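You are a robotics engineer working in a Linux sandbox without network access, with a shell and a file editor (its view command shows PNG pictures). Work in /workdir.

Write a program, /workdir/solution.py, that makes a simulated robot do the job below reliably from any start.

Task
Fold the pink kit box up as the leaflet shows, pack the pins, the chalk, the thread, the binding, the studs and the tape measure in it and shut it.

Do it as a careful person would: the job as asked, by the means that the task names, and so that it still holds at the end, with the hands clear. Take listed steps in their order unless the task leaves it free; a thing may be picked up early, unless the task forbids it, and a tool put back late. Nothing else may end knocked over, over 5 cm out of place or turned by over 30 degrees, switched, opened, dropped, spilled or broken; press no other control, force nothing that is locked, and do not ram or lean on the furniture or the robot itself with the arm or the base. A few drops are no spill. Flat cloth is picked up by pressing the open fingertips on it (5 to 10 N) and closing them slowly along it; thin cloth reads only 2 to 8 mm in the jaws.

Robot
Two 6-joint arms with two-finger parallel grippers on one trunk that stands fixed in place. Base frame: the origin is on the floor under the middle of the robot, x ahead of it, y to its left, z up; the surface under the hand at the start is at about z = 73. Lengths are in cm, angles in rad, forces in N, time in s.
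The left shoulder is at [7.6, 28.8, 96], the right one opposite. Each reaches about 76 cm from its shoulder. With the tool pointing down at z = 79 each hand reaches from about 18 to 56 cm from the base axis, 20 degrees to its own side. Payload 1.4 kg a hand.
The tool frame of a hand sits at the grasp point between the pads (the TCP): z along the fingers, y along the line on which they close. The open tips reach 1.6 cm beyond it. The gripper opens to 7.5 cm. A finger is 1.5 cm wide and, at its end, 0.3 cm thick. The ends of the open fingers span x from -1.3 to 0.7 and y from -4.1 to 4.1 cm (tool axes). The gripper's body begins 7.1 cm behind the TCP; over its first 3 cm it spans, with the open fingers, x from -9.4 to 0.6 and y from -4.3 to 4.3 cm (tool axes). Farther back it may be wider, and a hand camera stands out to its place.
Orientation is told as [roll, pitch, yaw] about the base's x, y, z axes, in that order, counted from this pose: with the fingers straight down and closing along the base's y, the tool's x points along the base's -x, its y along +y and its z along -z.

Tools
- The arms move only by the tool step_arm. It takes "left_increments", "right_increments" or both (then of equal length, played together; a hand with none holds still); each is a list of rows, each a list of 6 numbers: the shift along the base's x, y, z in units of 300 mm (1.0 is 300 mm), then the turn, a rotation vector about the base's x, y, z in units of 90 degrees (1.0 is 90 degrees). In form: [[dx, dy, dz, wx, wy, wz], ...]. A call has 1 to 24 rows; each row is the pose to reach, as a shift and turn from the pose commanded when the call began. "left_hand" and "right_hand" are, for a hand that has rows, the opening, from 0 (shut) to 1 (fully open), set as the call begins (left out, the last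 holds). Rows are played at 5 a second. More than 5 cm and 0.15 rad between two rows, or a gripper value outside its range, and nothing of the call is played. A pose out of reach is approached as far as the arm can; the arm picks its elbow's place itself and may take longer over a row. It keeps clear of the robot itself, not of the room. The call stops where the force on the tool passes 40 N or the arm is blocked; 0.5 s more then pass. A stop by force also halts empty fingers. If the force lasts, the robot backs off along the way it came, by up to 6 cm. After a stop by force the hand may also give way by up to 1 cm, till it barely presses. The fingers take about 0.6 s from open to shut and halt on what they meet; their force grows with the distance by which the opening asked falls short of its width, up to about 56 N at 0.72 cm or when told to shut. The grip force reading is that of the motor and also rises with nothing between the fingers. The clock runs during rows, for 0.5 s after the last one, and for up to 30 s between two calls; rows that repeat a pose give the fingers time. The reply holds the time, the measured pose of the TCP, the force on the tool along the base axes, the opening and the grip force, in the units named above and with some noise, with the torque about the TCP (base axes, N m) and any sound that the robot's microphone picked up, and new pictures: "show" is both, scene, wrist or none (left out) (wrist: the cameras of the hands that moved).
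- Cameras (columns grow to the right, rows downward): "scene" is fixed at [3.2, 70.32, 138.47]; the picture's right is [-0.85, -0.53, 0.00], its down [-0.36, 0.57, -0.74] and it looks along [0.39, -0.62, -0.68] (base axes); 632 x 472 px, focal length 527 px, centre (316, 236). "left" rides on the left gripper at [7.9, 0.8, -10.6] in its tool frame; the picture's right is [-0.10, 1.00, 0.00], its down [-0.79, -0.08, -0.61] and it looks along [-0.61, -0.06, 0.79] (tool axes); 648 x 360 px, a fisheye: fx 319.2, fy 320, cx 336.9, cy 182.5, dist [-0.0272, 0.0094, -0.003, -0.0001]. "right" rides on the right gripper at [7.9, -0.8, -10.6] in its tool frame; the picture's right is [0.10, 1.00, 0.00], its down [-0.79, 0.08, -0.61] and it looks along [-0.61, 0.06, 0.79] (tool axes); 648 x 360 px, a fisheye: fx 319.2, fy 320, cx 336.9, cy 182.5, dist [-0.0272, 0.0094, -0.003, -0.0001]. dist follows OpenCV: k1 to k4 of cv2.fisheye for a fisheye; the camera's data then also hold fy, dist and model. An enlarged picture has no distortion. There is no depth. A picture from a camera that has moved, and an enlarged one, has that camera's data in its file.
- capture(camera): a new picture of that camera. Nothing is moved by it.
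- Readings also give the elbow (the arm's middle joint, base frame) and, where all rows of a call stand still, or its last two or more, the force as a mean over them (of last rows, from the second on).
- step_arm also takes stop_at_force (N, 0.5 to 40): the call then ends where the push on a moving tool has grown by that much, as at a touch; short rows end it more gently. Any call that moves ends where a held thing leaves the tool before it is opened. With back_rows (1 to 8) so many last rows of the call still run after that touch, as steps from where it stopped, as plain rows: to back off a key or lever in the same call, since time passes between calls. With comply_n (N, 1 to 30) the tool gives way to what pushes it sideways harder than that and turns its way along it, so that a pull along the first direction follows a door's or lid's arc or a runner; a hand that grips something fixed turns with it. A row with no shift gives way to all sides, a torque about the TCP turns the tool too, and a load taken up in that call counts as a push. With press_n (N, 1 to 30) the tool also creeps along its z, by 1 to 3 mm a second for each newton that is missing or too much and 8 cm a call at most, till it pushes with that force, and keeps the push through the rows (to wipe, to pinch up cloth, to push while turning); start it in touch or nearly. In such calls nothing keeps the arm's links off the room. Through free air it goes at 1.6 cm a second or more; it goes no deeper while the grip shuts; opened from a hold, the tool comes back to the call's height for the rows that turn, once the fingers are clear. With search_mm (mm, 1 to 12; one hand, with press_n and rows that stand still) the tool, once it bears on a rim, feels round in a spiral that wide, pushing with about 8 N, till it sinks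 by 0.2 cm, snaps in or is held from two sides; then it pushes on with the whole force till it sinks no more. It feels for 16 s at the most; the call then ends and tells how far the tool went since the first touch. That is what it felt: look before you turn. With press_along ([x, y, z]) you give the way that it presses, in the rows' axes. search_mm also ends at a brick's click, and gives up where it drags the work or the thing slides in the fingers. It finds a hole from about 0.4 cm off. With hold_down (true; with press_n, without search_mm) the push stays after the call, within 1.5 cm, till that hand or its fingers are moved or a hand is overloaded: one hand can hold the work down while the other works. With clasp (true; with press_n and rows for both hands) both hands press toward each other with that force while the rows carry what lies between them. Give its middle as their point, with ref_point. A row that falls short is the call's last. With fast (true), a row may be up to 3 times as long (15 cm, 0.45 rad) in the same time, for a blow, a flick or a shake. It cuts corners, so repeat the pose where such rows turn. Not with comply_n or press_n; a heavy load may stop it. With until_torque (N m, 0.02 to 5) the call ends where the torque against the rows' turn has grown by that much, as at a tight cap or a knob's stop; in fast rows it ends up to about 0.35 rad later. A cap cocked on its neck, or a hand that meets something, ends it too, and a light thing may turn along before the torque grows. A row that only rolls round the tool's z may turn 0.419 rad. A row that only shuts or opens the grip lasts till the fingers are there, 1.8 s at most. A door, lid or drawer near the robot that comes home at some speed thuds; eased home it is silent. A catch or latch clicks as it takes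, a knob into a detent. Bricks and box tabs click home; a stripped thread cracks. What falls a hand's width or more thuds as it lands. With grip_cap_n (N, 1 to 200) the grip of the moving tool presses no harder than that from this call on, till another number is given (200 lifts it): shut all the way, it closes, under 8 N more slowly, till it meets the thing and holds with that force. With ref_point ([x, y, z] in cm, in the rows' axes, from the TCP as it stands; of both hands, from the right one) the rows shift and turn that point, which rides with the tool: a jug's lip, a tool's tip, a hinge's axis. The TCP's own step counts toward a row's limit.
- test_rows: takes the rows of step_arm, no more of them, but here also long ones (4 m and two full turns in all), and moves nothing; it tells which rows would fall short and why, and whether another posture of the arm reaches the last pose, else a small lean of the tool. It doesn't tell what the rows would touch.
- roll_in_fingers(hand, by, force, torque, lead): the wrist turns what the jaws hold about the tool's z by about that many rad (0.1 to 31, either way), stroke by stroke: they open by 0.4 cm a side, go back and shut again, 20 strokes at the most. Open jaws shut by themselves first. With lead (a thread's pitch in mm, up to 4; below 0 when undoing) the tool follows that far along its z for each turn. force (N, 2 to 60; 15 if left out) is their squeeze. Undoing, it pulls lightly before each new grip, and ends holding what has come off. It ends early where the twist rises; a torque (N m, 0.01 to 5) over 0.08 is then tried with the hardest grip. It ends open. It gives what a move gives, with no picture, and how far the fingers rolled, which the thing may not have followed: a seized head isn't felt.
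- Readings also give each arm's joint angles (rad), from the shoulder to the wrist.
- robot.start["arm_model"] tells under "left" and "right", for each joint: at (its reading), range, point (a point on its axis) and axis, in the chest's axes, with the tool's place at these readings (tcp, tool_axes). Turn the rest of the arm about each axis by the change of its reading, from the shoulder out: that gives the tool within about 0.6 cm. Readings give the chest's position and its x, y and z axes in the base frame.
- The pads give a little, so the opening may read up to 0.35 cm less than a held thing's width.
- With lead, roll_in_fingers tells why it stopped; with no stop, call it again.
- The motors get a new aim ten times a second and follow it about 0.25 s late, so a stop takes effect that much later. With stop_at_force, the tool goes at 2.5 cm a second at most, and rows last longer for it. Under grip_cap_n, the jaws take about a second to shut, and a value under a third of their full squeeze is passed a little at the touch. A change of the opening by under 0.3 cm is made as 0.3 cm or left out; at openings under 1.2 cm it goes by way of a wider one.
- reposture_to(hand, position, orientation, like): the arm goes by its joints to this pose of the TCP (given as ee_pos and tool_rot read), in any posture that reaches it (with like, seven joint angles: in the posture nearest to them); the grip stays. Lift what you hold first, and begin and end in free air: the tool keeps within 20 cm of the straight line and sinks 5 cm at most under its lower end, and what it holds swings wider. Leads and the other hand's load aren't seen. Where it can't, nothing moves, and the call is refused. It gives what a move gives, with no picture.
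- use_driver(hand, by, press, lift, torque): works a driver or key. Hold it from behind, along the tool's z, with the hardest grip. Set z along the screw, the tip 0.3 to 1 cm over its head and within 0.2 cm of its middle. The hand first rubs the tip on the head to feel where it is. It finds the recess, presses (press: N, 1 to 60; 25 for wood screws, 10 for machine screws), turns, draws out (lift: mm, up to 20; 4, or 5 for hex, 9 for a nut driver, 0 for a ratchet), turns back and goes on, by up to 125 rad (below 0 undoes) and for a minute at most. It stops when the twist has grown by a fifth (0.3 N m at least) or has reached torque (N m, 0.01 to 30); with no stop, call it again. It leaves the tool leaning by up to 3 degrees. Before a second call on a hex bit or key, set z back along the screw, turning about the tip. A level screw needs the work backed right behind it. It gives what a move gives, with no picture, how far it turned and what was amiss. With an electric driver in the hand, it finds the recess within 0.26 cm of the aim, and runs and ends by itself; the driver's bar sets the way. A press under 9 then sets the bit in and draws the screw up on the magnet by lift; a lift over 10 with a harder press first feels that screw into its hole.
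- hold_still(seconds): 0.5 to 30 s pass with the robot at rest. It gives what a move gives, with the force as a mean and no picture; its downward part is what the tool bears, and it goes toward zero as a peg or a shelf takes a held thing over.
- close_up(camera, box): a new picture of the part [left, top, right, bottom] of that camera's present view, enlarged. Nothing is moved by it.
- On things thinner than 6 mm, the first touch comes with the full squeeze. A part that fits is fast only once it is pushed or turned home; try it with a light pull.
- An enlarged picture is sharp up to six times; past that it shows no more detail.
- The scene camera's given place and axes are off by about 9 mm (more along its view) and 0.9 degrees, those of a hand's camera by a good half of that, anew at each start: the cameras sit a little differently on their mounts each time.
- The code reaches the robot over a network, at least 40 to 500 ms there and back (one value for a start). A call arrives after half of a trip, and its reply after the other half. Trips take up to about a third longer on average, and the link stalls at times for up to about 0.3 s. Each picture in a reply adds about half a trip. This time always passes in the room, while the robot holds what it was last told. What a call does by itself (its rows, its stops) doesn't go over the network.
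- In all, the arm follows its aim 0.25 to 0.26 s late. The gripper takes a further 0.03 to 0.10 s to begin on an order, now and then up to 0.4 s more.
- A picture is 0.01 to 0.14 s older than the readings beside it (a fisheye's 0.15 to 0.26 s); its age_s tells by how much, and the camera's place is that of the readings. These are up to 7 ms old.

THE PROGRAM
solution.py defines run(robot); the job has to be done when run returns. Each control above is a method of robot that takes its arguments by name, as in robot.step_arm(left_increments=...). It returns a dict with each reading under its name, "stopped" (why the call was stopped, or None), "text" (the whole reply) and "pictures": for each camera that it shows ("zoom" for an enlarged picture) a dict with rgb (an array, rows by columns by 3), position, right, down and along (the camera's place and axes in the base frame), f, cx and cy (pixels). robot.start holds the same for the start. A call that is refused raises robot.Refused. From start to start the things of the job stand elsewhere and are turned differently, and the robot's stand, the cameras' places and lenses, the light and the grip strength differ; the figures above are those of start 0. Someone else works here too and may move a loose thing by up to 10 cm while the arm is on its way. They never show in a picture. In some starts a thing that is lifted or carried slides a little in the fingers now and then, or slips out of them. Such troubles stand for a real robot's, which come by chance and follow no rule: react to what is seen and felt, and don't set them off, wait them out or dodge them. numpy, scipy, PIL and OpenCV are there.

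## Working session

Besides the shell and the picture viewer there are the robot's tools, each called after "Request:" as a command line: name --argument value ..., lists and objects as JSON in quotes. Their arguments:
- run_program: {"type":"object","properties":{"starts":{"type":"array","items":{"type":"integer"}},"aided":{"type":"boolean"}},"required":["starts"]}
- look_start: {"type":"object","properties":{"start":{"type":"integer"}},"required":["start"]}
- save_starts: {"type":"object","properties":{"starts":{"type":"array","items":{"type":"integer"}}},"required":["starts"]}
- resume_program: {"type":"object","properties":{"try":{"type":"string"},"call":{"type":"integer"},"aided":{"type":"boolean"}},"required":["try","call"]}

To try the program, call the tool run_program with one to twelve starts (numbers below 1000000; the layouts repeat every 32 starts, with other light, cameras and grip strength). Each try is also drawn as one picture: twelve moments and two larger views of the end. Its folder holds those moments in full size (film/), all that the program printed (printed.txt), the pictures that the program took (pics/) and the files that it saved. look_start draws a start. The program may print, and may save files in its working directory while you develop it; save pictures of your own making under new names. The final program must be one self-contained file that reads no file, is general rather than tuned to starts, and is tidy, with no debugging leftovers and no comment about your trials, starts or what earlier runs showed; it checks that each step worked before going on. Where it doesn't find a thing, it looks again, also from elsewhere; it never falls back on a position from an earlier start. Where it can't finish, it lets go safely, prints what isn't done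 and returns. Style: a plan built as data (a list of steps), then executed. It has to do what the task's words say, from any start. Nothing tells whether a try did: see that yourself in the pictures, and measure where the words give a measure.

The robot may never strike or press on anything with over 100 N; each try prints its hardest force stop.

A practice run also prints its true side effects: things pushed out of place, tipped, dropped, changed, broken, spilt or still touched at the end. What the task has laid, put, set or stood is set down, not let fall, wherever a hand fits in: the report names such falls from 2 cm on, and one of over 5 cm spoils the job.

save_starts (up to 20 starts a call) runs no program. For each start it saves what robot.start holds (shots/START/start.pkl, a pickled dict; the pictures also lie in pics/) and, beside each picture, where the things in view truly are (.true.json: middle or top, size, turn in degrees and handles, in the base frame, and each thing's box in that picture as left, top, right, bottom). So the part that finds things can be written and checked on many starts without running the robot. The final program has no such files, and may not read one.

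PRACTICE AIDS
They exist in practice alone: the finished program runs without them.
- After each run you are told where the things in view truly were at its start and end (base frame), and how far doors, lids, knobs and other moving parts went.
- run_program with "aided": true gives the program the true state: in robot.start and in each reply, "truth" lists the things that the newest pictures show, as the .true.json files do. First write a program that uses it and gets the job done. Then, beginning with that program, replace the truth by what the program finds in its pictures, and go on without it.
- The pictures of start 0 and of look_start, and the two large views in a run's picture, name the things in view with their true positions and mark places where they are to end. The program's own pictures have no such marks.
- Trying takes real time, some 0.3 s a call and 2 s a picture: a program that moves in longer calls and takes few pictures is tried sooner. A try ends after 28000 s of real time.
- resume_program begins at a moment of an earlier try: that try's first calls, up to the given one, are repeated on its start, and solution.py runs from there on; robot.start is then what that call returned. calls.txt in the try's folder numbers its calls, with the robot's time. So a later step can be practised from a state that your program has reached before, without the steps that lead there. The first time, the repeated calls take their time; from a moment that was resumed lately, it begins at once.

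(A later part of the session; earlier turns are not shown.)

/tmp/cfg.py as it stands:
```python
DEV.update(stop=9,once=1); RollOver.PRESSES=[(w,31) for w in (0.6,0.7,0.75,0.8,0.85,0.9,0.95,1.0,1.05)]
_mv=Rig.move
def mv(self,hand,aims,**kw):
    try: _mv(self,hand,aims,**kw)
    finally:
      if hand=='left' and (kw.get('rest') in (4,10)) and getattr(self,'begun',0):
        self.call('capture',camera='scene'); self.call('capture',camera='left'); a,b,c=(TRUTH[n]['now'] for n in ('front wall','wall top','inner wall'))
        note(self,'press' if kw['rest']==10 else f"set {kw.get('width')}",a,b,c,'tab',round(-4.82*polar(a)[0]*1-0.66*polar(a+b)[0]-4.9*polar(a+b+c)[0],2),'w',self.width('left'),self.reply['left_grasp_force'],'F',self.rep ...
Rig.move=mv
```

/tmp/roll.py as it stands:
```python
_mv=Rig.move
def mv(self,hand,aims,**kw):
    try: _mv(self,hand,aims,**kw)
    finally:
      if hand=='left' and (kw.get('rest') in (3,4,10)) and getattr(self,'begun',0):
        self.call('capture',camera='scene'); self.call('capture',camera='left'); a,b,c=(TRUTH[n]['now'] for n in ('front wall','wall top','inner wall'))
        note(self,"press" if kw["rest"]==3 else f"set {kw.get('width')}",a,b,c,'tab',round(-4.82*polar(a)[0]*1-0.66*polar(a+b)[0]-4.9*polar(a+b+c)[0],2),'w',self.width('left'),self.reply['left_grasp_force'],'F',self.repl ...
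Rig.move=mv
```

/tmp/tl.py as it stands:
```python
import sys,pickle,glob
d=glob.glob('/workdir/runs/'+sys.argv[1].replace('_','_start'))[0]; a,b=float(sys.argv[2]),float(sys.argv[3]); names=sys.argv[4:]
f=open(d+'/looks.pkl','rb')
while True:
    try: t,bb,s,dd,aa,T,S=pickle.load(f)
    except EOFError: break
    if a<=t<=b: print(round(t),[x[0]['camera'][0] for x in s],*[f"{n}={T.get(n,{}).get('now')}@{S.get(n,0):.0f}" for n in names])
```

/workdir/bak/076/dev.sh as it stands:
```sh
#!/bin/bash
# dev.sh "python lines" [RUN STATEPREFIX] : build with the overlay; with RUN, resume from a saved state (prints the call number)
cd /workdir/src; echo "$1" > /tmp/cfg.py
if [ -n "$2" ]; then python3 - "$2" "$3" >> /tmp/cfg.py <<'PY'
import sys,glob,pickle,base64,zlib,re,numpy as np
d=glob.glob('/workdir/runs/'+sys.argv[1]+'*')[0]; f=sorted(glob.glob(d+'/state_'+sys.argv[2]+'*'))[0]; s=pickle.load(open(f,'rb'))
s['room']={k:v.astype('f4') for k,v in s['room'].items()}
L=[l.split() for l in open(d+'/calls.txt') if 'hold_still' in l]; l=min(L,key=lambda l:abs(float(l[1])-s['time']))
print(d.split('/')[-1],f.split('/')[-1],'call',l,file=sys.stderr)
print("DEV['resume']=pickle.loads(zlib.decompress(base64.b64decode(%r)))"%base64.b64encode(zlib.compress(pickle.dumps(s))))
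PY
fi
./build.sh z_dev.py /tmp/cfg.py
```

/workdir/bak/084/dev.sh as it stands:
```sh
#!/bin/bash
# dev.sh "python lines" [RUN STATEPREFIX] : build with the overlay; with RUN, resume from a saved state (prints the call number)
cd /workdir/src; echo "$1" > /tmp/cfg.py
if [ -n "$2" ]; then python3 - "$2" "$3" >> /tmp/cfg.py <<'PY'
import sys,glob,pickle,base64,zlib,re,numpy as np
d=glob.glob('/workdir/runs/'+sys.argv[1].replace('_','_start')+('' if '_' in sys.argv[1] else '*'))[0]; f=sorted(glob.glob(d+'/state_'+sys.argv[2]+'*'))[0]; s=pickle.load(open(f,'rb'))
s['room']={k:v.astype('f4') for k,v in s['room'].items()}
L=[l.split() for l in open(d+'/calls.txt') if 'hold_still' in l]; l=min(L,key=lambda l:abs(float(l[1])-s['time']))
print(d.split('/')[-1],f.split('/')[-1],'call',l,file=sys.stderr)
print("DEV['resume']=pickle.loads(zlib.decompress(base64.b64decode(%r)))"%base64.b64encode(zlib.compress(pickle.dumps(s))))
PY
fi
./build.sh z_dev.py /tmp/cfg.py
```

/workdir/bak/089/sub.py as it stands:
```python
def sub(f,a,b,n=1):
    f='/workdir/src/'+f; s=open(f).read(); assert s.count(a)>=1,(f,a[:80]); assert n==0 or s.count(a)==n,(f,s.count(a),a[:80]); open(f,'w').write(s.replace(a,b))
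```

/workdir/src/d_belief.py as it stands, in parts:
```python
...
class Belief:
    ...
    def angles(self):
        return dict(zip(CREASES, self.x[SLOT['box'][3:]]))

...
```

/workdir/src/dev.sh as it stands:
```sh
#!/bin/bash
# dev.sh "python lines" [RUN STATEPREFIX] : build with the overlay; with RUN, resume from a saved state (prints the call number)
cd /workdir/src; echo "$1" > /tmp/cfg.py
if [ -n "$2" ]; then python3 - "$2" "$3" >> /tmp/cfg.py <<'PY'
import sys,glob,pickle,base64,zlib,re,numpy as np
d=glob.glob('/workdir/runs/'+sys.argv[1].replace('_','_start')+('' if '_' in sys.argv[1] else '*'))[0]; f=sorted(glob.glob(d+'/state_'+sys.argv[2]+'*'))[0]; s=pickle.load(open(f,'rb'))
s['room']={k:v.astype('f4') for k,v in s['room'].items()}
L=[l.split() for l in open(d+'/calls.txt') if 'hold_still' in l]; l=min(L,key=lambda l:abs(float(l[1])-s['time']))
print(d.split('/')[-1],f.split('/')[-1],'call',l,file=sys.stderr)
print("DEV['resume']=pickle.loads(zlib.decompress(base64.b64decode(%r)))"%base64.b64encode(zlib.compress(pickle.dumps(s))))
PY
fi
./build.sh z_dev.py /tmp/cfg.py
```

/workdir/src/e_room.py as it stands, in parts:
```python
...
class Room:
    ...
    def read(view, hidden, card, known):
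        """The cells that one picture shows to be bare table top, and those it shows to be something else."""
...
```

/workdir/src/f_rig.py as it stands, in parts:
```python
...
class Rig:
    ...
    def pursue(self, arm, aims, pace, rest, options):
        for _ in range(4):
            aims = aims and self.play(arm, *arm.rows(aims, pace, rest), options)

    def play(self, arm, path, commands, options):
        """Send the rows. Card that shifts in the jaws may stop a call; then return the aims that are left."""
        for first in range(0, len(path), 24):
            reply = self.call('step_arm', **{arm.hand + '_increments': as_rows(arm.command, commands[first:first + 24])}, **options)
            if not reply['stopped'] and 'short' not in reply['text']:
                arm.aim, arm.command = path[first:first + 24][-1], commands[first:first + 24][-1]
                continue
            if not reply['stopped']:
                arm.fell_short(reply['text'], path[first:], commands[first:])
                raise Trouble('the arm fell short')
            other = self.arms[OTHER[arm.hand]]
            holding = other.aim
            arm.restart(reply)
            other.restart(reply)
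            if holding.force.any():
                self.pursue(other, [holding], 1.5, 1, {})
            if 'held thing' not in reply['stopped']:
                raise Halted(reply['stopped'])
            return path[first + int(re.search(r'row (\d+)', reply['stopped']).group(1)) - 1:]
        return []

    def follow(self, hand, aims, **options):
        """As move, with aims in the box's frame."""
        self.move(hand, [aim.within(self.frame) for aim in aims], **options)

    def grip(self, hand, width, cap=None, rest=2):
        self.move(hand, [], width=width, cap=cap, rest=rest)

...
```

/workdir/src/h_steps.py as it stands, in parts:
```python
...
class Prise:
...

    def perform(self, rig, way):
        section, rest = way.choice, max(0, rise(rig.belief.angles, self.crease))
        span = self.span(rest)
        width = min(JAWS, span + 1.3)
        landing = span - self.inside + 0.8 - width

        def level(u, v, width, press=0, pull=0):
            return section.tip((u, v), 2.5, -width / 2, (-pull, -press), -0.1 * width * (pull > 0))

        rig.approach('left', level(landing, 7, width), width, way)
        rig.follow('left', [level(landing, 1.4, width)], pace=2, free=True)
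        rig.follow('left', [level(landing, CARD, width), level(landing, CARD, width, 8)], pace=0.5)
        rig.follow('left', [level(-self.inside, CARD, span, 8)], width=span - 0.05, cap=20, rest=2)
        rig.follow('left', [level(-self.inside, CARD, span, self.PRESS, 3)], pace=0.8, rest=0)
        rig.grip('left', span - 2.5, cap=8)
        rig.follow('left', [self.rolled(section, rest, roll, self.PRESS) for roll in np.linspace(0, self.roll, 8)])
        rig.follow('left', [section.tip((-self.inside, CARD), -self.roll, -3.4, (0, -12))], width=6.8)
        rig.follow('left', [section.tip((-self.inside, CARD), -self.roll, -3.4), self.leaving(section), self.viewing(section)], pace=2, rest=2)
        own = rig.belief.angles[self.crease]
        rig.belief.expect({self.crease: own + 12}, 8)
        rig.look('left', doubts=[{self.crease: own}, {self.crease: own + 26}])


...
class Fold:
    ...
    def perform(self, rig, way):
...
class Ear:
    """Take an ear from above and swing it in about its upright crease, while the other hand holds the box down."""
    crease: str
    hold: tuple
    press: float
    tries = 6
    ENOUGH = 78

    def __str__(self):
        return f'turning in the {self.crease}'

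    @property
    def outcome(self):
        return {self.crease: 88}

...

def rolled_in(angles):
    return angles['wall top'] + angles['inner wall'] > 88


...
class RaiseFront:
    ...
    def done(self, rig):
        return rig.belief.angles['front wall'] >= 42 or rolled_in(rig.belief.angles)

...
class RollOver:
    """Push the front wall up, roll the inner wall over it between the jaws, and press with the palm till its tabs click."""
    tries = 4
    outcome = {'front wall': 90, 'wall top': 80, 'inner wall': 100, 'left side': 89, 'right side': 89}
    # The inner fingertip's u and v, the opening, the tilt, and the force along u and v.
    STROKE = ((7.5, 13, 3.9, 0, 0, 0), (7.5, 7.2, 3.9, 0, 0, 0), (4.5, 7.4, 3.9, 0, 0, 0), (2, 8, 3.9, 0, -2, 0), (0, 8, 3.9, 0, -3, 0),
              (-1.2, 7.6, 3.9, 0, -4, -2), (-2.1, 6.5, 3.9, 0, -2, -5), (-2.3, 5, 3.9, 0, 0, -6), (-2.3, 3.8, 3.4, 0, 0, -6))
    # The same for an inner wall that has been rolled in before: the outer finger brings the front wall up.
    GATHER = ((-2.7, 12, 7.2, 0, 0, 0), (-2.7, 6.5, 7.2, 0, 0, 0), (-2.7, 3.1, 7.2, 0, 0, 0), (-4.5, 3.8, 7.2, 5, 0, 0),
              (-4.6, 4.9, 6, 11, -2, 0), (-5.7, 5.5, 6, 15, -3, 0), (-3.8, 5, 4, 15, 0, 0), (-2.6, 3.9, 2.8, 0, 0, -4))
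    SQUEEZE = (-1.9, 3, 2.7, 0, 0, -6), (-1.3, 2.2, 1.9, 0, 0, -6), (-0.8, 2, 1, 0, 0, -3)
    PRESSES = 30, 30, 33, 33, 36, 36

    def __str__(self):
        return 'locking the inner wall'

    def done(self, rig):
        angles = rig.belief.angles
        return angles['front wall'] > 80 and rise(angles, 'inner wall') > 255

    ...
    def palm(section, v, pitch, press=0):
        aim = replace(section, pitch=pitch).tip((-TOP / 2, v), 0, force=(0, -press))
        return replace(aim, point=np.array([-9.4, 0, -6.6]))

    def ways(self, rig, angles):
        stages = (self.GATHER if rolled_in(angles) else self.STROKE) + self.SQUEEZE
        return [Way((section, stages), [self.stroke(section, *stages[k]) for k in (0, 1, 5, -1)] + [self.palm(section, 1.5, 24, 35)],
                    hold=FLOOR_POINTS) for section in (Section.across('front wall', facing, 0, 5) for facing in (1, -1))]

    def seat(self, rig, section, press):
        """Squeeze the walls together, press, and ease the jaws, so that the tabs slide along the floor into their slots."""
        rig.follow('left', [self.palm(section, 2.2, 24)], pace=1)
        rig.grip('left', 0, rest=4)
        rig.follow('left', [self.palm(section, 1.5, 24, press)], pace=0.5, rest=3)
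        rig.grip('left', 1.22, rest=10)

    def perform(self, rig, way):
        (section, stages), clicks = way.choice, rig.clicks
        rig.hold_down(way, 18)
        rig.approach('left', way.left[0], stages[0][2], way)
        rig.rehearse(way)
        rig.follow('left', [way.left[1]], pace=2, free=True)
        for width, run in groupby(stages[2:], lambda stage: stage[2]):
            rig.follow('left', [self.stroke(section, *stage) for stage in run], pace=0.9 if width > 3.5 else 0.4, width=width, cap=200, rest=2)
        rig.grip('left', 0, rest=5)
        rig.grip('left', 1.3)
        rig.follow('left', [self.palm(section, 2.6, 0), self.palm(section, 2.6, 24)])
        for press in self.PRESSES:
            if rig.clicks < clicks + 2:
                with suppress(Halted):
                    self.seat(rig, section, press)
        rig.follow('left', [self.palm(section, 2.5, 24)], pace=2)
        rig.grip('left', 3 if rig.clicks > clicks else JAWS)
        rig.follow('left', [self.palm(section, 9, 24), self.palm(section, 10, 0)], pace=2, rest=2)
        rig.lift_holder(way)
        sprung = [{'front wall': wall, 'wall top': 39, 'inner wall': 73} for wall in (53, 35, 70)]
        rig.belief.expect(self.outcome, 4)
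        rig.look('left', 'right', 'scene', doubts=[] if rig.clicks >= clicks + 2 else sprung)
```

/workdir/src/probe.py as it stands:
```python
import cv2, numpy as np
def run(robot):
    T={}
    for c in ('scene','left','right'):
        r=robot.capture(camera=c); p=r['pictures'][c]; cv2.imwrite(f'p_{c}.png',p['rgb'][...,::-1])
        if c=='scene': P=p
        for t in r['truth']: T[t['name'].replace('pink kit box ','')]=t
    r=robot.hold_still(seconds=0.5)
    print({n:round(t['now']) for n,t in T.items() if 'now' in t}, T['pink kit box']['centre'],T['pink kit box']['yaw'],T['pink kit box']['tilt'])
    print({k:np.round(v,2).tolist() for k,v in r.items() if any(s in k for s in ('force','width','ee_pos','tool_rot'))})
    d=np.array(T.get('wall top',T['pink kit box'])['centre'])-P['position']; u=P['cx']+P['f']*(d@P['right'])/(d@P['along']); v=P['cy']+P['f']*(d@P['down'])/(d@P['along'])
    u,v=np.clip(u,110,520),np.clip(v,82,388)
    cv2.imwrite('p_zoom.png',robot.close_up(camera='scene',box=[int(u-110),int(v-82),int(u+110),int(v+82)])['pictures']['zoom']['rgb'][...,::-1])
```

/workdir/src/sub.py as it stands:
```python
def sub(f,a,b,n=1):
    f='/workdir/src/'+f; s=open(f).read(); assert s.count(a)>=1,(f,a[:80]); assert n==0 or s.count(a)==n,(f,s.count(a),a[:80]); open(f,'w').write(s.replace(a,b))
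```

```bash
cd /workdir/src; cat > /tmp/e1.py <<'EOF'
import sys; sys.path.insert(0,'/workdir/src')
from sub import sub
sub('f_rig.py','''                self.pursue(other, [holding], 1.5, 1, {})''','''                with suppress(Halted):
                    self.pursue(other, [holding], 1, 1, {})''')
sub('h_steps.py','''def rolled_in(angles):
    return angles['wall top'] + angles['inner wall'] > 88
''','''def roll_of(angles):
    """How far the inner wall is turned in from the front wall."""
    return angles['wall top'] + angles['inner wall']
''')
sub('h_steps.py',"or rolled_in(rig.belief.angles)","or roll_of(rig.belief.angles) > 70")
sub('h_steps.py',"self.GATHER if rolled_in(angles) else","self.GATHER if roll_of(angles) > 99 else")
sub('h_steps.py','''    tries = 4
    outcome = {'front wall': 90''','''    tries = 6
    outcome = {'front wall': 90''')
EOF
python3 /tmp/e1.py; ./dev.sh "DEV.update(stop=9,once=1)
$(cat /tmp/roll.py)" 088_51 08
```

```text
2495 ../solution.py088_start51 state_08_0747.6.pkl call ['279', '747.6', 's', 'hold_still']
```

Request:
resume_program --try "088_start51" --call 279 --aided true

```text
start 51: the program ran to its end; ended at 835 s after 47 calls; force stops 1, the hardest at 40 N; side effects: none; picture: runs/093_start51/film.png
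truly, at the start (base frame, cm): pink kit box middle [48.1, 23.5, 73.1], turned 43.0 degrees; pins middle [39.0, -13.5, 74.8], turned 74.0 degrees; pink kit box inside top [48.0, 23.7, 73.3], turned 43.0 degrees; chalk middle [50.7, -7.6, 74.7], turned 64.0 degrees; thread middle [55.9, -19.7, 74.8], turned 78.0 degrees; binding middle [59.2, -10.7, 74.8], turned 67.0 degrees; studs middle [42.3, -4.5, 74.8], turned 70.0 degrees; tape measure middle [47.5, -16.4, 74.8], turned 70.0 degrees; pink kit box left side middle [38.5, 14.7, 73.1], turned to 0.0 degrees (shut 90.0, open 0.0); pink kit box left back ear middle [31.4, 22.5, 73.1], turned to 0.0 degrees (shut 90.0, open 0.0); small work board middle [49.1, -12.1, 73.4], turned 70.0 degrees; pink kit box back wall middle [41.0, 31.3, 73.1], turned to -0.0 degrees (shut 90.0, open 0.0); pink kit box left front ear middle [45.8, 6.8, 73.1], turned to -0.0 degrees (shut 90.0, open 0.0); pink kit box left lid wing middle [25.1, 30.8, 73.1], turned to 0.0 degrees (shut 90.0, open 0.0); pink kit box front wall middle [55.3, 15.7, 73.1], turned to -0.0 degrees (shut 90.0, open 0.0); pink kit box lid middle [34.2, 38.8, 73.1], turned to 0.0 degrees (shut 90.0, open 0.0)
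truly, at the end (base frame, cm): pink kit box middle [34.3, 34.2, 73.1], turned -170.0 degrees; pins middle [39.3, -14.0, 74.8], turned 74.0 degrees; pink kit box inside top [34.3, 34.1, 73.3], turned -170.0 degrees; chalk middle [51.1, -8.2, 74.7], turned 64.0 degrees; thread middle [56.2, -20.3, 74.8], turned 78.0 degrees; binding middle [59.5, -11.2, 74.8], turned 67.0 degrees; studs middle [42.6, -5.1, 74.8], turned 70.0 degrees; tape measure middle [47.8, -17.0, 74.8], turned 70.0 degrees; pink kit box wall top middle [33.0, 42.0, 78.0], turned to 86.6 degrees (shut 90.0, open 0.0); pink kit box right front ear middle [25.3, 40.6, 75.6], turned to 89.6 degrees (shut 90.0, open 0.0); pink kit box inner wall middle [33.0, 41.6, 75.6], turned to 92.5 degrees (shut 90.0, open 0.0); pink kit box front wall middle [32.9, 42.3, 75.6], turned to 89.4 degrees (shut 90.0, open 0.0); pink kit box right back ear middle [25.3, 22.0, 75.5], turned to -6.0 degrees (shut 90.0, open 0.0); pink kit box right side middle [23.8, 32.4, 75.6], turned to 89.2 degrees (shut 90.0, open 0.0); pink kit box back wall middle [36.1, 23.8, 73.2], turned to 0.0 degrees (shut 90.0, open 0.0); pink kit box left back ear middle [46.9, 25.7, 75.5], turned to -5.7 degrees (shut 90.0, open 0.0)
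truly, parts that move: pink kit box left side turns from 90 (shut) to 0 (open) degrees: 0 at the start, 0 to 143.5 on the way, 89.2 at the end; pink kit box left back ear turns from 90 (shut) to 0 (open) degrees: 0 at the start, -17.1 to 0.1 on the way, -5.7 at the end; pink kit box back wall turns from 90 (shut) to 0 (open) degrees: -0 at the start, -1.2 to 1.5 on the way, 0 at the end; pink kit box left front ear turns from 90 (shut) to 0 (open) degrees: -0 at the start, -16.8 to 147.5 on the way, 89.6 at the end; pink kit box left lid wing turns from 90 (shut) to 0 (open) degrees: 0 at the start, 0 to 0.3 on the way, 0.3 at the end; pink kit box front wall turns from 90 (shut) to 0 (open) degrees: -0 at the start, -0.2 to 90.6 on the way, 89.4 at the end; pink kit box lid turns from 90 (shut) to 0 (open) degrees: 0 at the start, -0.2 to 1.3 on the way, -0 at the end; pink kit box right back ear turns from 90 (shut) to 0 (open) degrees: 0 at the start, -17.3 to 0.3 on the way, -6 at the end
stopped
cpu 7
```

```bash
cd /workdir; ./det 093_51; src/dev.sh "DEV.update(stop=9,once=1)
$(cat /tmp/roll.py)" 088_48 08; awk '$2>1398 && $2<1425' runs/088_start53/calls.txt | awk '{printf "%s %s %s; ", $1,$2,$4}'
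```

```text
749 == 8 locking the inner wall ([5.0, -8.2], 1, 0) 0.9
760 see r 0.89 (34,35,-170) e[-0.6 0.3 0.2]
772 see l 0.90 (34,35,-170) e[-0.7 0.3 0.3] iw=26/21
797 set 0 90.6 56.6 122.6 tab 0.62 w 0.8 54.7 F [1.9, -0.6, 2.4] R 9.3
802 press 90.6 58.6 120.8 tab 0.62 w 0.81 55.2 F [9.3, 3.1, 29.2] R 10.9
804 STOP stopped in row 1 (left hand): the force on the tool passed its limit at 40 N  []
807 set 1.22 89.6 63.9 109.7 tab 1.14 w 1.25 1.9 F [0.4, -0.4, 4.2] R 11.1
812 set 0 90.4 61.6 118.0 tab 0.62 w 0.82 55.3 F [4.3, 2.2, 2.1] R 10.5
816 press 90.5 61.5 118.1 tab 0.62 w 0.82 54.8 F [6.5, 1.7, 33.2] R 10.3
821 ['heard: click, click']
821 set 1.22 90.5 88.3 91.9 tab 0.64 w 1.22 0.1 F [2.6, 0.7, 31.6] R 10.5
831 see lrs 0.97 (34,35,-170) e[-0.5 0.3 0.2] fw=89/89 wt=80/87 iw=100/92 ls=91/89
stopped
cpu 7
2495 ../solution.py
553 1400.5 step_arm; 554 1401.6 step_arm; 555 1401.8 capture; 556 1403.4 step_arm; 557 1404.9 step_arm; 558 1410.3 step_arm; 559 1412.0 step_arm; 560 1413.3 step_arm; 561 1415.5 step_arm; 562 1421.1 step_arm; 563 1423.0 step_arm; 088_start48 state_08_0612.4.pkl call ['251', '612.4', 's', 'hold_still']
```

```bash
cd /workdir; sed -i 's/PRESSES = 30, 30, 33, 33, 36, 36/PRESSES = 24, 27, 30, 33, 33, 36/' src/h_steps.py; src/dev.sh "DEV.update(stop=9,once=1)
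$(cat /tmp/roll.py)" 088_48 08; python3 /tmp/tl.py 088_53 1380 1500 studs 2>&1 | cut -c1-200
```

```text
2495 ../solution.py
1385 ['r'] studs=None@1385
1392 ['r'] studs=None@1392
1478 ['l', 'l', 'r', 'r', 's'] studs=None@1478088_start48 state_08_0612.4.pkl call ['251', '612.4', 's', 'hold_still']
```

Request:
resume_program --try "088_start48" --call 251 --aided true

```text
start 48: the program ran to its end; ended at 698 s after 59 calls; force stops 1, the hardest at 40 N; side effects: none; picture: runs/094_start48/film.png
truly, at the start (base frame, cm): pink kit box middle [36.9, 13.4, 73.1], turned -98.0 degrees; pins middle [34.8, -22.7, 74.8], turned 33.0 degrees; pink kit box inside top [37.1, 13.4, 73.3], turned -98.0 degrees; chalk middle [47.5, -25.9, 74.7], turned 23.0 degrees; thread middle [43.5, -38.4, 74.8], turned 37.0 degrees; binding middle [51.9, -33.7, 74.8], turned 26.0 degrees; studs middle [43.1, -18.0, 74.8], turned 29.0 degrees; tape measure middle [39.3, -30.5, 74.8], turned 29.0 degrees; pink kit box right front ear middle [24.5, 1.9, 73.1], turned to -0.0 degrees (shut 90.0, open 0.0); pink kit box right side middle [35.1, 0.5, 73.1], turned to 0.0 degrees (shut 90.0, open 0.0); pink kit box front wall middle [26.4, 14.9, 73.1], turned to -0.0 degrees (shut 90.0, open 0.0); pink kit box wall top middle [23.7, 15.2, 73.1], turned to -0.0 degrees (shut 90.0, open 0.0); pink kit box inner wall middle [21.1, 15.6, 73.1], turned to -0.0 degrees (shut 90.0, open 0.0); pink kit box right back ear middle [45.5, -1.0, 73.1], turned to 0.0 degrees (shut 90.0, open 0.0); pink kit box back wall middle [47.4, 11.9, 73.1], turned to -0.0 degrees (shut 90.0, open 0.0); small work board middle [43.3, -28.2, 73.4], turned 29.0 degrees
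truly, at the end (base frame, cm): pink kit box middle [37.3, 25.9, 73.1], turned 166.0 degrees; pins middle [34.8, -22.7, 74.8], turned 33.0 degrees; pink kit box inside top [37.3, 25.7, 73.3], turned 166.0 degrees; chalk middle [47.5, -25.9, 74.7], turned 23.0 degrees; thread middle [43.5, -38.4, 74.8], turned 37.0 degrees; binding middle [51.9, -33.7, 74.8], turned 26.0 degrees; tape measure middle [39.3, -30.5, 74.8], turned 29.0 degrees; pink kit box wall top middle [39.2, 33.5, 78.0], turned to 85.2 degrees (shut 90.0, open 0.0); pink kit box right front ear middle [31.7, 35.3, 75.6], turned to 89.6 degrees (shut 90.0, open 0.0); pink kit box inner wall middle [39.1, 33.1, 75.7], turned to 93.9 degrees (shut 90.0, open 0.0); pink kit box front wall middle [39.3, 33.8, 75.6], turned to 89.4 degrees (shut 90.0, open 0.0); pink kit box right back ear middle [24.1, 18.3, 75.5], turned to -7.3 degrees (shut 90.0, open 0.0); pink kit box back wall middle [34.8, 15.6, 73.1], turned to -0.0 degrees (shut 90.0, open 0.0); pink kit box right side middle [26.9, 28.4, 75.6], turned to 89.1 degrees (shut 90.0, open 0.0); pink kit box left back ear middle [45.4, 13.0, 75.5], turned to -5.5 degrees (shut 90.0, open 0.0); pink kit box left side middle [47.7, 23.3, 75.6], turned to 89.1 degrees (shut 90.0, open 0.0)
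truly, parts that move: pink kit box right front ear turns from 90 (shut) to 0 (open) degrees: -0 at the start, -18.3 to 154 on the way, 89.6 at the end; pink kit box right side turns from 90 (shut) to 0 (open) degrees: 0 at the start, 0 to 144.1 on the way, 89.1 at the end; pink kit box front wall turns from 90 (shut) to 0 (open) degrees: -0 at the start, -0.3 to 90.6 on the way, 89.4 at the end; pink kit box wall top turns from 90 (shut) to 0 (open) degrees: -0 at the start, -1.4 to 86.9 on the way, 85.2 at the end; pink kit box inner wall turns from 90 (shut) to 0 (open) degrees: -0 at the start, -0.1 to 126.5 on the way, 93.9 at the end; pink kit box right back ear turns from 90 (shut) to 0 (open) degrees: 0 at the start, -18.7 to 0.2 on the way, -7.3 at the end; pink kit box back wall turns from 90 (shut) to 0 (open) degrees: -0 at the start, -0.8 to 0.1 on the way, -0 at the end; pink kit box left side turns from 90 (shut) to 0 (open) degrees: 0 at the start, 0 to 143.4 on the way, 89.1 at the end
stopped
cpu 3
```

```bash
cd /workdir; ./det 094_48; ls runs/088_start53/film runs/088_start53/pics | head -30 | tr '\n' ' '; ./pt 088_53 1401.8 1491
```

```text
614 == 8 locking the inner wall ([5.0, -8.2], 1, 0) 1.9
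620 see r 0.89 (38,27,167) e[0. 0.7 1.1]
630 see l 0.94 (38,27,167) e[0. 0.6 1.1] iw=12/20
642 STOP stopped in row 5 (left hand): the held thing left the tool []
657 set 0 90.6 56.9 122.4 tab 0.62 w 0.8 50.3 F [-2.2, -0.5, 2.6] R 10.7
661 press 90.6 58.7 120.7 tab 0.62 w 0.84 50.8 F [6.9, -0.6, 25.1] R 9.2
662 STOP stopped in row 1 (left hand): the force on the tool passed its limit at 40 N  []
666 STOP stopped in row 11 (right hand): the arm was blocked []
666 set 1.22 90.2 58.2 116.4 tab 1.02 w 0.99 3.8 F [1.5, 0.0, -0.7] R 0.6
669 set 0 90.5 58.7 120.7 tab 0.62 w 0.8 52.3 F [1.4, -0.7, 0.1] R -0.7
673 press 90.5 59.3 120.1 tab 0.62 w 0.84 52.3 F [4.5, 0.0, 28.3] R 0.2
676 set 1.22 89.6 70.1 105.7 tab 0.98 w 1.22 0.2 F [0.3, 0.5, 28.2] R 0.6
680 set 0 90.2 66.2 113.7 tab 0.61 w 0.87 29.5 F [1.2, -0.2, -0.1] R 0.7
685 press 90.2 66.5 113.5 tab 0.61 w 0.87 29.7 F [3.5, -0.3, 29.0] R -0.5
688 ['heard: click, click']
688 set 1.22 90.5 86.9 93.6 tab 0.62 w 1.25 0.0 F [1.7, 0.5, 28.3] R 0.6
696 see lrs 0.95 (37,26,167) e[0.2 0.6 0.8] fw=90/89 wt=80/85 iw=100/94 ls=90/89
stopped
cpu 3
runs/088_start53/film: 00_0s.png 01_45s.png 02_117s.png 03_258s.png 04_389s.png 05_586s.png 06_781s.png 07_960s.png 08_1140s.png 09_1463s.png 10_1629s.png 11_1760s.png  runs/088_start53/pics: 000_left.json 000_left.png 000_right.json 000_right.png 000_scene.json 000_scene.png 001_left.json 001_left.png 002_right.json 002_right.png 003_scene.json 003_scene.png 004_left.json 004_left.png 005_right.json 142 142 ['604_right.png', '636_right.png']
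```

```bash
cd /workdir/src; cat > /tmp/e1.py <<'EOF'
import sys; sys.path.insert(0,'/workdir/src')
from sub import sub
sub('h_steps.py','''    PRESSES = 24, 27, 30, 33, 33, 36
''','''    # The palm's force, and the opening to which the jaws are eased.
    PRESSES = (25, 0.96), (28, 1.03), (28, 1.22), (32, 0.92), (32, 1), (32, 1.22), (35, 0.96), (35, 1.22)
''')
sub('h_steps.py','def seat(self, rig, section, press):','def seat(self, rig, section, press, width):')
sub('h_steps.py',"rig.grip('left', 1.22, rest=10)","rig.grip('left', width, rest=10)")
sub('h_steps.py',"for press in self.PRESSES:","for press, width in self.PRESSES:")
sub('h_steps.py',"self.seat(rig, section, press)","self.seat(rig, section, press, width)")
EOF
python3 /tmp/e1.py; ./dev.sh "DEV.update(stop=9,once=1)
$(cat /tmp/roll.py)" 088_48 08
```

```text
2496 ../solution.py088_start48 state_08_0612.4.pkl call ['251', '612.4', 's', 'hold_still']
```

Request:
resume_program --try "088_start48" --call 251 --aided true

```text
start 48: the program ran to its end; ended at 700 s after 58 calls; force stops 1, the hardest at 40 N; side effects: none; picture: runs/095_start48/film.png
truly, at the start (base frame, cm): pink kit box middle [36.9, 13.4, 73.1], turned -98.0 degrees; pins middle [34.8, -22.7, 74.8], turned 33.0 degrees; pink kit box inside top [37.1, 13.4, 73.3], turned -98.0 degrees; chalk middle [47.5, -25.9, 74.7], turned 23.0 degrees; thread middle [43.5, -38.4, 74.8], turned 37.0 degrees; binding middle [51.9, -33.7, 74.8], turned 26.0 degrees; studs middle [43.1, -18.0, 74.8], turned 29.0 degrees; tape measure middle [39.3, -30.5, 74.8], turned 29.0 degrees; pink kit box right front ear middle [24.5, 1.9, 73.1], turned to -0.0 degrees (shut 90.0, open 0.0); pink kit box right side middle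 [35.1, 0.5, 73.1], turned to 0.0 degrees (shut 90.0, open 0.0); pink kit box front wall middle [26.4, 14.9, 73.1], turned to -0.0 degrees (shut 90.0, open 0.0); pink kit box wall top middle [23.7, 15.2, 73.1], turned to -0.0 degrees (shut 90.0, open 0.0); pink kit box inner wall middle [21.1, 15.6, 73.1], turned to -0.0 degrees (shut 90.0, open 0.0); pink kit box right back ear middle [45.5, -1.0, 73.1], turned to 0.0 degrees (shut 90.0, open 0.0); pink kit box back wall middle [47.4, 11.9, 73.1], turned to -0.0 degrees (shut 90.0, open 0.0); small work board middle [43.3, -28.2, 73.4], turned 29.0 degrees
truly, at the end (base frame, cm): pink kit box middle [37.2, 25.9, 73.1], turned 166.0 degrees; pins middle [34.8, -22.7, 74.8], turned 33.0 degrees; pink kit box inside top [37.2, 25.7, 73.3], turned 166.0 degrees; chalk middle [47.5, -25.9, 74.7], turned 23.0 degrees; thread middle [43.5, -38.4, 74.8], turned 37.0 degrees; binding middle [51.9, -33.7, 74.8], turned 26.0 degrees; tape measure middle [39.3, -30.5, 74.8], turned 29.0 degrees; pink kit box wall top middle [39.2, 33.5, 78.0], turned to 85.0 degrees (shut 90.0, open 0.0); pink kit box right front ear middle [31.6, 35.4, 75.6], turned to 89.6 degrees (shut 90.0, open 0.0); pink kit box inner wall middle [39.1, 33.1, 75.7], turned to 94.1 degrees (shut 90.0, open 0.0); pink kit box front wall middle [39.3, 33.8, 75.6], turned to 89.4 degrees (shut 90.0, open 0.0); pink kit box right side middle [26.9, 28.5, 75.6], turned to 89.0 degrees (shut 90.0, open 0.0); pink kit box right back ear middle [24.0, 18.4, 75.5], turned to -7.4 degrees (shut 90.0, open 0.0); pink kit box back wall middle [34.7, 15.6, 73.1], turned to 0.0 degrees (shut 90.0, open 0.0); pink kit box left side middle [47.6, 23.2, 75.6], turned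 to 89.0 degrees (shut 90.0, open 0.0); pink kit box left back ear middle [45.3, 13.0, 75.5], turned to -5.5 degrees (shut 90.0, open 0.0)
truly, parts that move: pink kit box right front ear turns from 90 (shut) to 0 (open) degrees: -0 at the start, -0 to 90.8 on the way, 89.6 at the end; pink kit box right side turns from 90 (shut) to 0 (open) degrees: 0 at the start, 0 to 89 on the way, 89 at the end; pink kit box front wall turns from 90 (shut) to 0 (open) degrees: -0 at the start, -0 to 90.6 on the way, 89.4 at the end; pink kit box wall top turns from 90 (shut) to 0 (open) degrees: -0 at the start, -0.3 to 85.2 on the way, 85 at the end; pink kit box inner wall turns from 90 (shut) to 0 (open) degrees: -0 at the start, -0 to 128.6 on the way, 94.1 at the end; pink kit box right back ear turns from 90 (shut) to 0 (open) degrees: 0 at the start, -7.4 to 0 on the way, -7.4 at the end; pink kit box back wall turns from 90 (shut) to 0 (open) degrees: -0 at the start, -0.6 to 0.1 on the way, 0 at the end; pink kit box left back ear turns from 90 (shut) to 0 (open) degrees: -5.6 at the start, -5.6 to -5.5 on the way, -5.5 at the end
stopped
cpu 3
```

```bash
cd /workdir; ./det 095_48 635
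```

```text
642 STOP stopped in row 5 (left hand): the held thing left the tool []
646 STOP stopped in row 11 (right hand): the arm was blocked []
657 set 0 90.6 56.8 122.4 tab 0.62 w 0.8 49.3 F [-0.2, 0.2, 2.2] R 0.7
661 press 90.6 58.8 120.6 tab 0.62 w 0.84 50.0 F [8.4, -0.1, 25.9] R -0.9
662 STOP stopped in row 2 (left hand): the force on the tool passed its limit at 40 N  []
662 set 0.96 89.3 59.4 108.3 tab 1.61 w 1.82 1.8 F [4.1, -0.2, 0.9] R 0.2
670 set 0 90.5 60.4 119.1 tab 0.62 w 0.87 15.0 F [2.0, -0.2, 0.6] R 0.1
675 press 90.5 61.3 118.2 tab 0.62 w 0.87 14.9 F [4.5, 0.3, 29.3] R 0.7
678 set 1.03 89.8 69.7 108.6 tab 0.76 w 1.06 0.0 F [-0.6, 0.1, 28.7] R 0.5
682 set 0 90.1 67.6 112.4 tab 0.61 w 0.87 40.0 F [1.4, 0.1, -0.4] R 1.4
687 press 90.1 67.9 112.1 tab 0.61 w 0.84 40.0 F [-4.3, 0.9, 31.5] R 0.9
690 ['heard: click, click']
690 set 1.22 90.5 85.2 94.1 tab 0.72 w 1.25 0.0 F [-0.2, 0.1, 29.5] R 0.1
698 see lrs 0.96 (37,26,167) e[0.2 0.6 0.5] fw=90/89 wt=80/85 iw=100/94 ls=90/89
stopped
cpu 3
```

View /tmp/a.png

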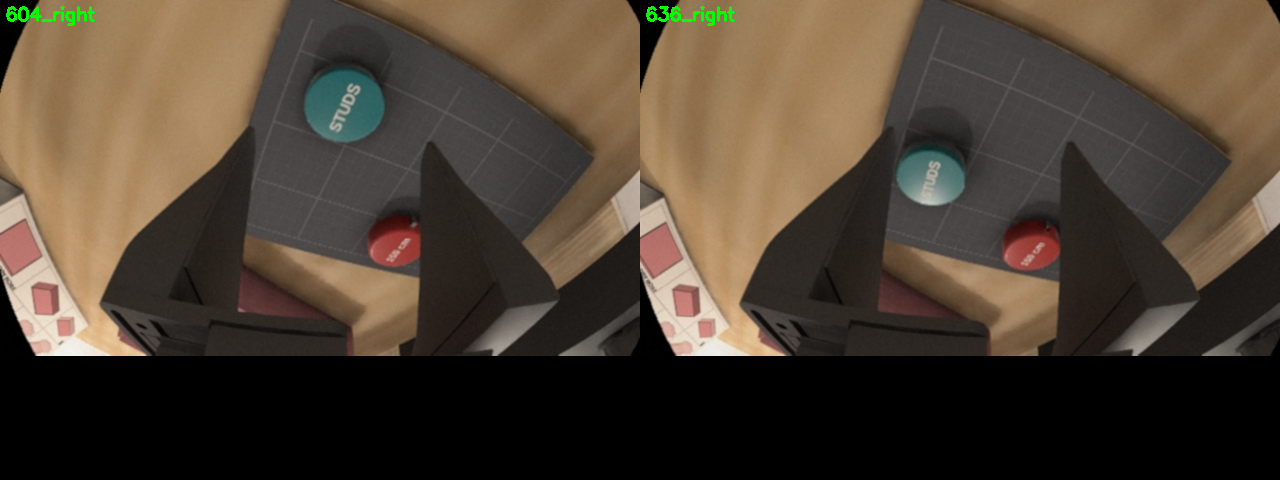

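```bash
cd /workdir/src; cat > /tmp/e1.py <<'EOF'
import sys; sys.path.insert(0,'/workdir/src')
from sub import sub
sub('h_steps.py','''    # The palm's force, and the opening to which the jaws are eased.
    PRESSES = (25, 0.96), (28, 1.03), (28, 1.22), (32, 0.92), (32, 1), (32, 1.22), (35, 0.96), (35, 1.22)
''','''    # Under each of these forces of the palm the jaws ease and shut, so that the tabs slide over the floor into their slots.
    PRESSES = 26, 28, 30, 30, 33, 33, 35
''')
s=open('h_steps.py').read(); a=s.index('    def seat('); b=s.index('    def perform(self, rig, way):\n        (section, stages)'); open('h_steps.py','w').write(s[:a]+s[b:])
sub('h_steps.py',"for press, width in self.PRESSES:","for press, width in product(self.PRESSES, (1.22, 0)):")
sub('h_steps.py',"self.seat(rig, section, press, width)","rig.follow('left', [self.palm(section, 1.5, 24, press)], pace=0.5, width=width, rest=10)")
EOF
python3 /tmp/e1.py; ./dev.sh "DEV.update(stop=9,once=1)
$(cat /tmp/roll.py)" 088_48 08
```

```text
2489 ../solution.py088_start48 state_08_0612.4.pkl call ['251', '612.4', 's', 'hold_still']
```

Request:
resume_program --try "088_start48" --call 251 --aided true

```text
start 48: the program ran to its end; ended at 672 s after 35 calls; force stops 0; side effects: none; picture: runs/096_start48/film.png
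truly, at the start (base frame, cm): pink kit box middle [36.9, 13.4, 73.1], turned -98.0 degrees; pins middle [34.8, -22.7, 74.8], turned 33.0 degrees; pink kit box inside top [37.1, 13.4, 73.3], turned -98.0 degrees; chalk middle [47.5, -25.9, 74.7], turned 23.0 degrees; thread middle [43.5, -38.4, 74.8], turned 37.0 degrees; binding middle [51.9, -33.7, 74.8], turned 26.0 degrees; studs middle [43.1, -18.0, 74.8], turned 29.0 degrees; tape measure middle [39.3, -30.5, 74.8], turned 29.0 degrees; pink kit box right front ear middle [24.5, 1.9, 73.1], turned to -0.0 degrees (shut 90.0, open 0.0); pink kit box right side middle [35.1, 0.5, 73.1], turned to 0.0 degrees (shut 90.0, open 0.0); pink kit box front wall middle [26.4, 14.9, 73.1], turned to -0.0 degrees (shut 90.0, open 0.0); pink kit box wall top middle [23.7, 15.2, 73.1], turned to -0.0 degrees (shut 90.0, open 0.0); pink kit box inner wall middle [21.1, 15.6, 73.1], turned to -0.0 degrees (shut 90.0, open 0.0); pink kit box right back ear middle [45.5, -1.0, 73.1], turned to 0.0 degrees (shut 90.0, open 0.0); pink kit box back wall middle [47.4, 11.9, 73.1], turned to -0.0 degrees (shut 90.0, open 0.0); small work board middle [43.3, -28.2, 73.4], turned 29.0 degrees
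truly, at the end (base frame, cm): pink kit box middle [37.5, 26.1, 73.1], turned 166.0 degrees; pins middle [34.8, -22.7, 74.8], turned 33.0 degrees; pink kit box inside top [37.5, 25.9, 73.3], turned 166.0 degrees; chalk middle [47.5, -25.9, 74.7], turned 23.0 degrees; thread middle [43.5, -38.4, 74.8], turned 37.0 degrees; binding middle [51.9, -33.7, 74.8], turned 26.0 degrees; tape measure middle [39.3, -30.5, 74.8], turned 29.0 degrees; pink kit box wall top middle [39.4, 33.7, 78.0], turned to 83.1 degrees (shut 90.0, open 0.0); pink kit box right front ear middle [31.8, 35.6, 75.6], turned to 89.6 degrees (shut 90.0, open 0.0); pink kit box inner wall middle [39.3, 33.4, 75.7], turned to 96.0 degrees (shut 90.0, open 0.0); pink kit box front wall middle [39.5, 34.1, 75.6], turned to 89.4 degrees (shut 90.0, open 0.0); pink kit box right side middle [27.1, 28.6, 75.6], turned to 89.0 degrees (shut 90.0, open 0.0); pink kit box right back ear middle [24.3, 18.5, 75.5], turned to -7.4 degrees (shut 90.0, open 0.0); pink kit box back wall middle [35.0, 15.8, 73.2], turned to 0.0 degrees (shut 90.0, open 0.0); pink kit box left side middle [47.9, 23.6, 75.6], turned to 89.0 degrees (shut 90.0, open 0.0); pink kit box left back ear middle [45.7, 13.3, 75.5], turned to -5.5 degrees (shut 90.0, open 0.0)
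truly, parts that move: pink kit box right front ear turns from 90 (shut) to 0 (open) degrees: -0 at the start, -0 to 90.6 on the way, 89.6 at the end; pink kit box right side turns from 90 (shut) to 0 (open) degrees: 0 at the start, 0 to 89 on the way, 89 at the end; pink kit box front wall turns from 90 (shut) to 0 (open) degrees: -0 at the start, -0 to 90.6 on the way, 89.4 at the end; pink kit box wall top turns from 90 (shut) to 0 (open) degrees: -0 at the start, -0.3 to 83.1 on the way, 83.1 at the end; pink kit box inner wall turns from 90 (shut) to 0 (open) degrees: -0 at the start, -0 to 127 on the way, 96 at the end; pink kit box right back ear turns from 90 (shut) to 0 (open) degrees: 0 at the start, -7.4 to 0 on the way, -7.4 at the end; pink kit box back wall turns from 90 (shut) to 0 (open) degrees: -0 at the start, -0 to 0.1 on the way, 0 at the end; pink kit box left back ear turns from 90 (shut) to 0 (open) degrees: -5.6 at the start, -5.6 to -5.5 on the way, -5.5 at the end
stopped
cpu 2
```

```bash
cd /workdir; ./det 096_48 635; src/dev.sh "DEV.update(stop=9,once=1)
$(cat /tmp/roll.py)" 088_51 08
```

```text
654 set 1.22 90.0 60.7 113.8 tab 1.05 w 1.18 4.1 F [-0.3, 0.0, 26.1] R 11.4
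658 set 0 90.0 69.2 110.8 tab 0.62 w 0.87 52.0 F [-1.5, -0.1, 26.7] R 10.2
661 ['heard: click, click']
661 set 1.22 90.5 83.0 96.1 tab 0.73 w 1.22 2.1 F [0.7, 0.4, 28.1] R 10.4
670 see lrs 0.95 !l4/11 (38,27,167) e[0.1 0.6 1. ] fw=89/89 wt=80/83 iw=100/96 ls=90/89
stopped
cpu 2
2489 ../solution.py088_start51 state_08_0747.6.pkl call ['279', '747.6', 's', 'hold_still']
```

Request:
resume_program --try "088_start51" --call 279 --aided true

```text
start 51: the program ran to its end; ended at 826 s after 37 calls; force stops 0; side effects: none; picture: runs/097_start51/film.png
truly, at the start (base frame, cm): pink kit box middle [48.1, 23.5, 73.1], turned 43.0 degrees; pins middle [39.0, -13.5, 74.8], turned 74.0 degrees; pink kit box inside top [48.0, 23.7, 73.3], turned 43.0 degrees; chalk middle [50.7, -7.6, 74.7], turned 64.0 degrees; thread middle [55.9, -19.7, 74.8], turned 78.0 degrees; binding middle [59.2, -10.7, 74.8], turned 67.0 degrees; studs middle [42.3, -4.5, 74.8], turned 70.0 degrees; tape measure middle [47.5, -16.4, 74.8], turned 70.0 degrees; pink kit box left side middle [38.5, 14.7, 73.1], turned to 0.0 degrees (shut 90.0, open 0.0); pink kit box left back ear middle [31.4, 22.5, 73.1], turned to 0.0 degrees (shut 90.0, open 0.0); small work board middle [49.1, -12.1, 73.4], turned 70.0 degrees; pink kit box back wall middle [41.0, 31.3, 73.1], turned to -0.0 degrees (shut 90.0, open 0.0); pink kit box left front ear middle [45.8, 6.8, 73.1], turned to -0.0 degrees (shut 90.0, open 0.0); pink kit box left lid wing middle [25.1, 30.8, 73.1], turned to 0.0 degrees (shut 90.0, open 0.0); pink kit box front wall middle [55.3, 15.7, 73.1], turned to -0.0 degrees (shut 90.0, open 0.0); pink kit box lid middle [34.2, 38.8, 73.1], turned to 0.0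 degrees (shut 90.0, open 0.0)
truly, at the end (base frame, cm): pink kit box middle [34.4, 34.2, 73.1], turned -170.0 degrees; pins middle [39.3, -14.0, 74.8], turned 74.0 degrees; pink kit box inside top [34.4, 34.0, 73.3], turned -170.0 degrees; chalk middle [51.1, -8.2, 74.7], turned 64.0 degrees; thread middle [56.2, -20.3, 74.8], turned 78.0 degrees; binding middle [59.5, -11.2, 74.8], turned 67.0 degrees; studs middle [42.6, -5.1, 74.8], turned 70.0 degrees; tape measure middle [47.8, -17.0, 74.8], turned 70.0 degrees; pink kit box wall top middle [33.0, 41.9, 78.0], turned to 84.2 degrees (shut 90.0, open 0.0); pink kit box right front ear middle [25.4, 40.6, 75.6], turned to 89.6 degrees (shut 90.0, open 0.0); pink kit box inner wall middle [33.1, 41.6, 75.7], turned to 94.9 degrees (shut 90.0, open 0.0); pink kit box front wall middle [33.0, 42.3, 75.6], turned to 89.4 degrees (shut 90.0, open 0.0); pink kit box right back ear middle [25.3, 22.0, 75.5], turned to -6.0 degrees (shut 90.0, open 0.0); pink kit box right side middle [23.8, 32.4, 75.6], turned to 89.0 degrees (shut 90.0, open 0.0); pink kit box back wall middle [36.1, 23.8, 73.1], turned to 0.0 degrees (shut 90.0, open 0.0); pink kit box left side middle [44.9, 36.0, 75.6], turned to 89.0 degrees (shut 90.0, open 0.0)
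truly, parts that move: pink kit box left side turns from 90 (shut) to 0 (open) degrees: 0 at the start, 0 to 89 on the way, 89 at the end; pink kit box left back ear turns from 90 (shut) to 0 (open) degrees: 0 at the start, -5.8 to 0 on the way, -5.8 at the end; pink kit box back wall turns from 90 (shut) to 0 (open) degrees: -0 at the start, -0 to 0.1 on the way, 0 at the end; pink kit box left front ear turns from 90 (shut) to 0 (open) degrees: -0 at the start, -0 to 90.7 on the way, 89.6 at the end; pink kit box left lid wing turns from 90 (shut) to 0 (open) degrees: 0 at the start, 0 to 0 on the way, 0 at the end; pink kit box front wall turns from 90 (shut) to 0 (open) degrees: -0 at the start, -0 to 90.6 on the way, 89.4 at the end; pink kit box lid turns from 90 (shut) to 0 (open) degrees: 0 at the start, 0 to 0 on the way, -0 at the end; pink kit box inner wall turns from 90 (shut) to 0 (open) degrees: 20.9 at the start, 20.9 to 126.7 on the way, 94.9 at the end
stopped
cpu 7
```

```bash
cd /workdir; ./det 097_51 775
```

```text
794 STOP stopped in row 6 (left hand): the held thing left the tool []
804 set 1.22 90.0 69.3 106.5 tab 0.98 w 1.17 4.3 F [-0.4, 0.4, 26.5] R 10.0
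808 set 0 90.0 70.7 109.5 tab 0.61 w 0.87 55.1 F [-3.7, 0.0, 27.8] R 10.7
812 ['heard: click, click']
812 set 1.22 90.5 84.2 94.9 tab 0.73 w 1.27 0.5 F [1.3, 0.5, 27.4] R 10.1
823 see lrs 0.96 (34,34,-170) e[-0.6 0.3 0.3] fw=90/89 wt=80/84 iw=100/95 ls=91/89
stopped
cpu 7
```

```bash
cd /workdir; cp src/*.py bak/089/; src/dev.sh "DEV.update()"
```

```text
2480 ../solution.py
```

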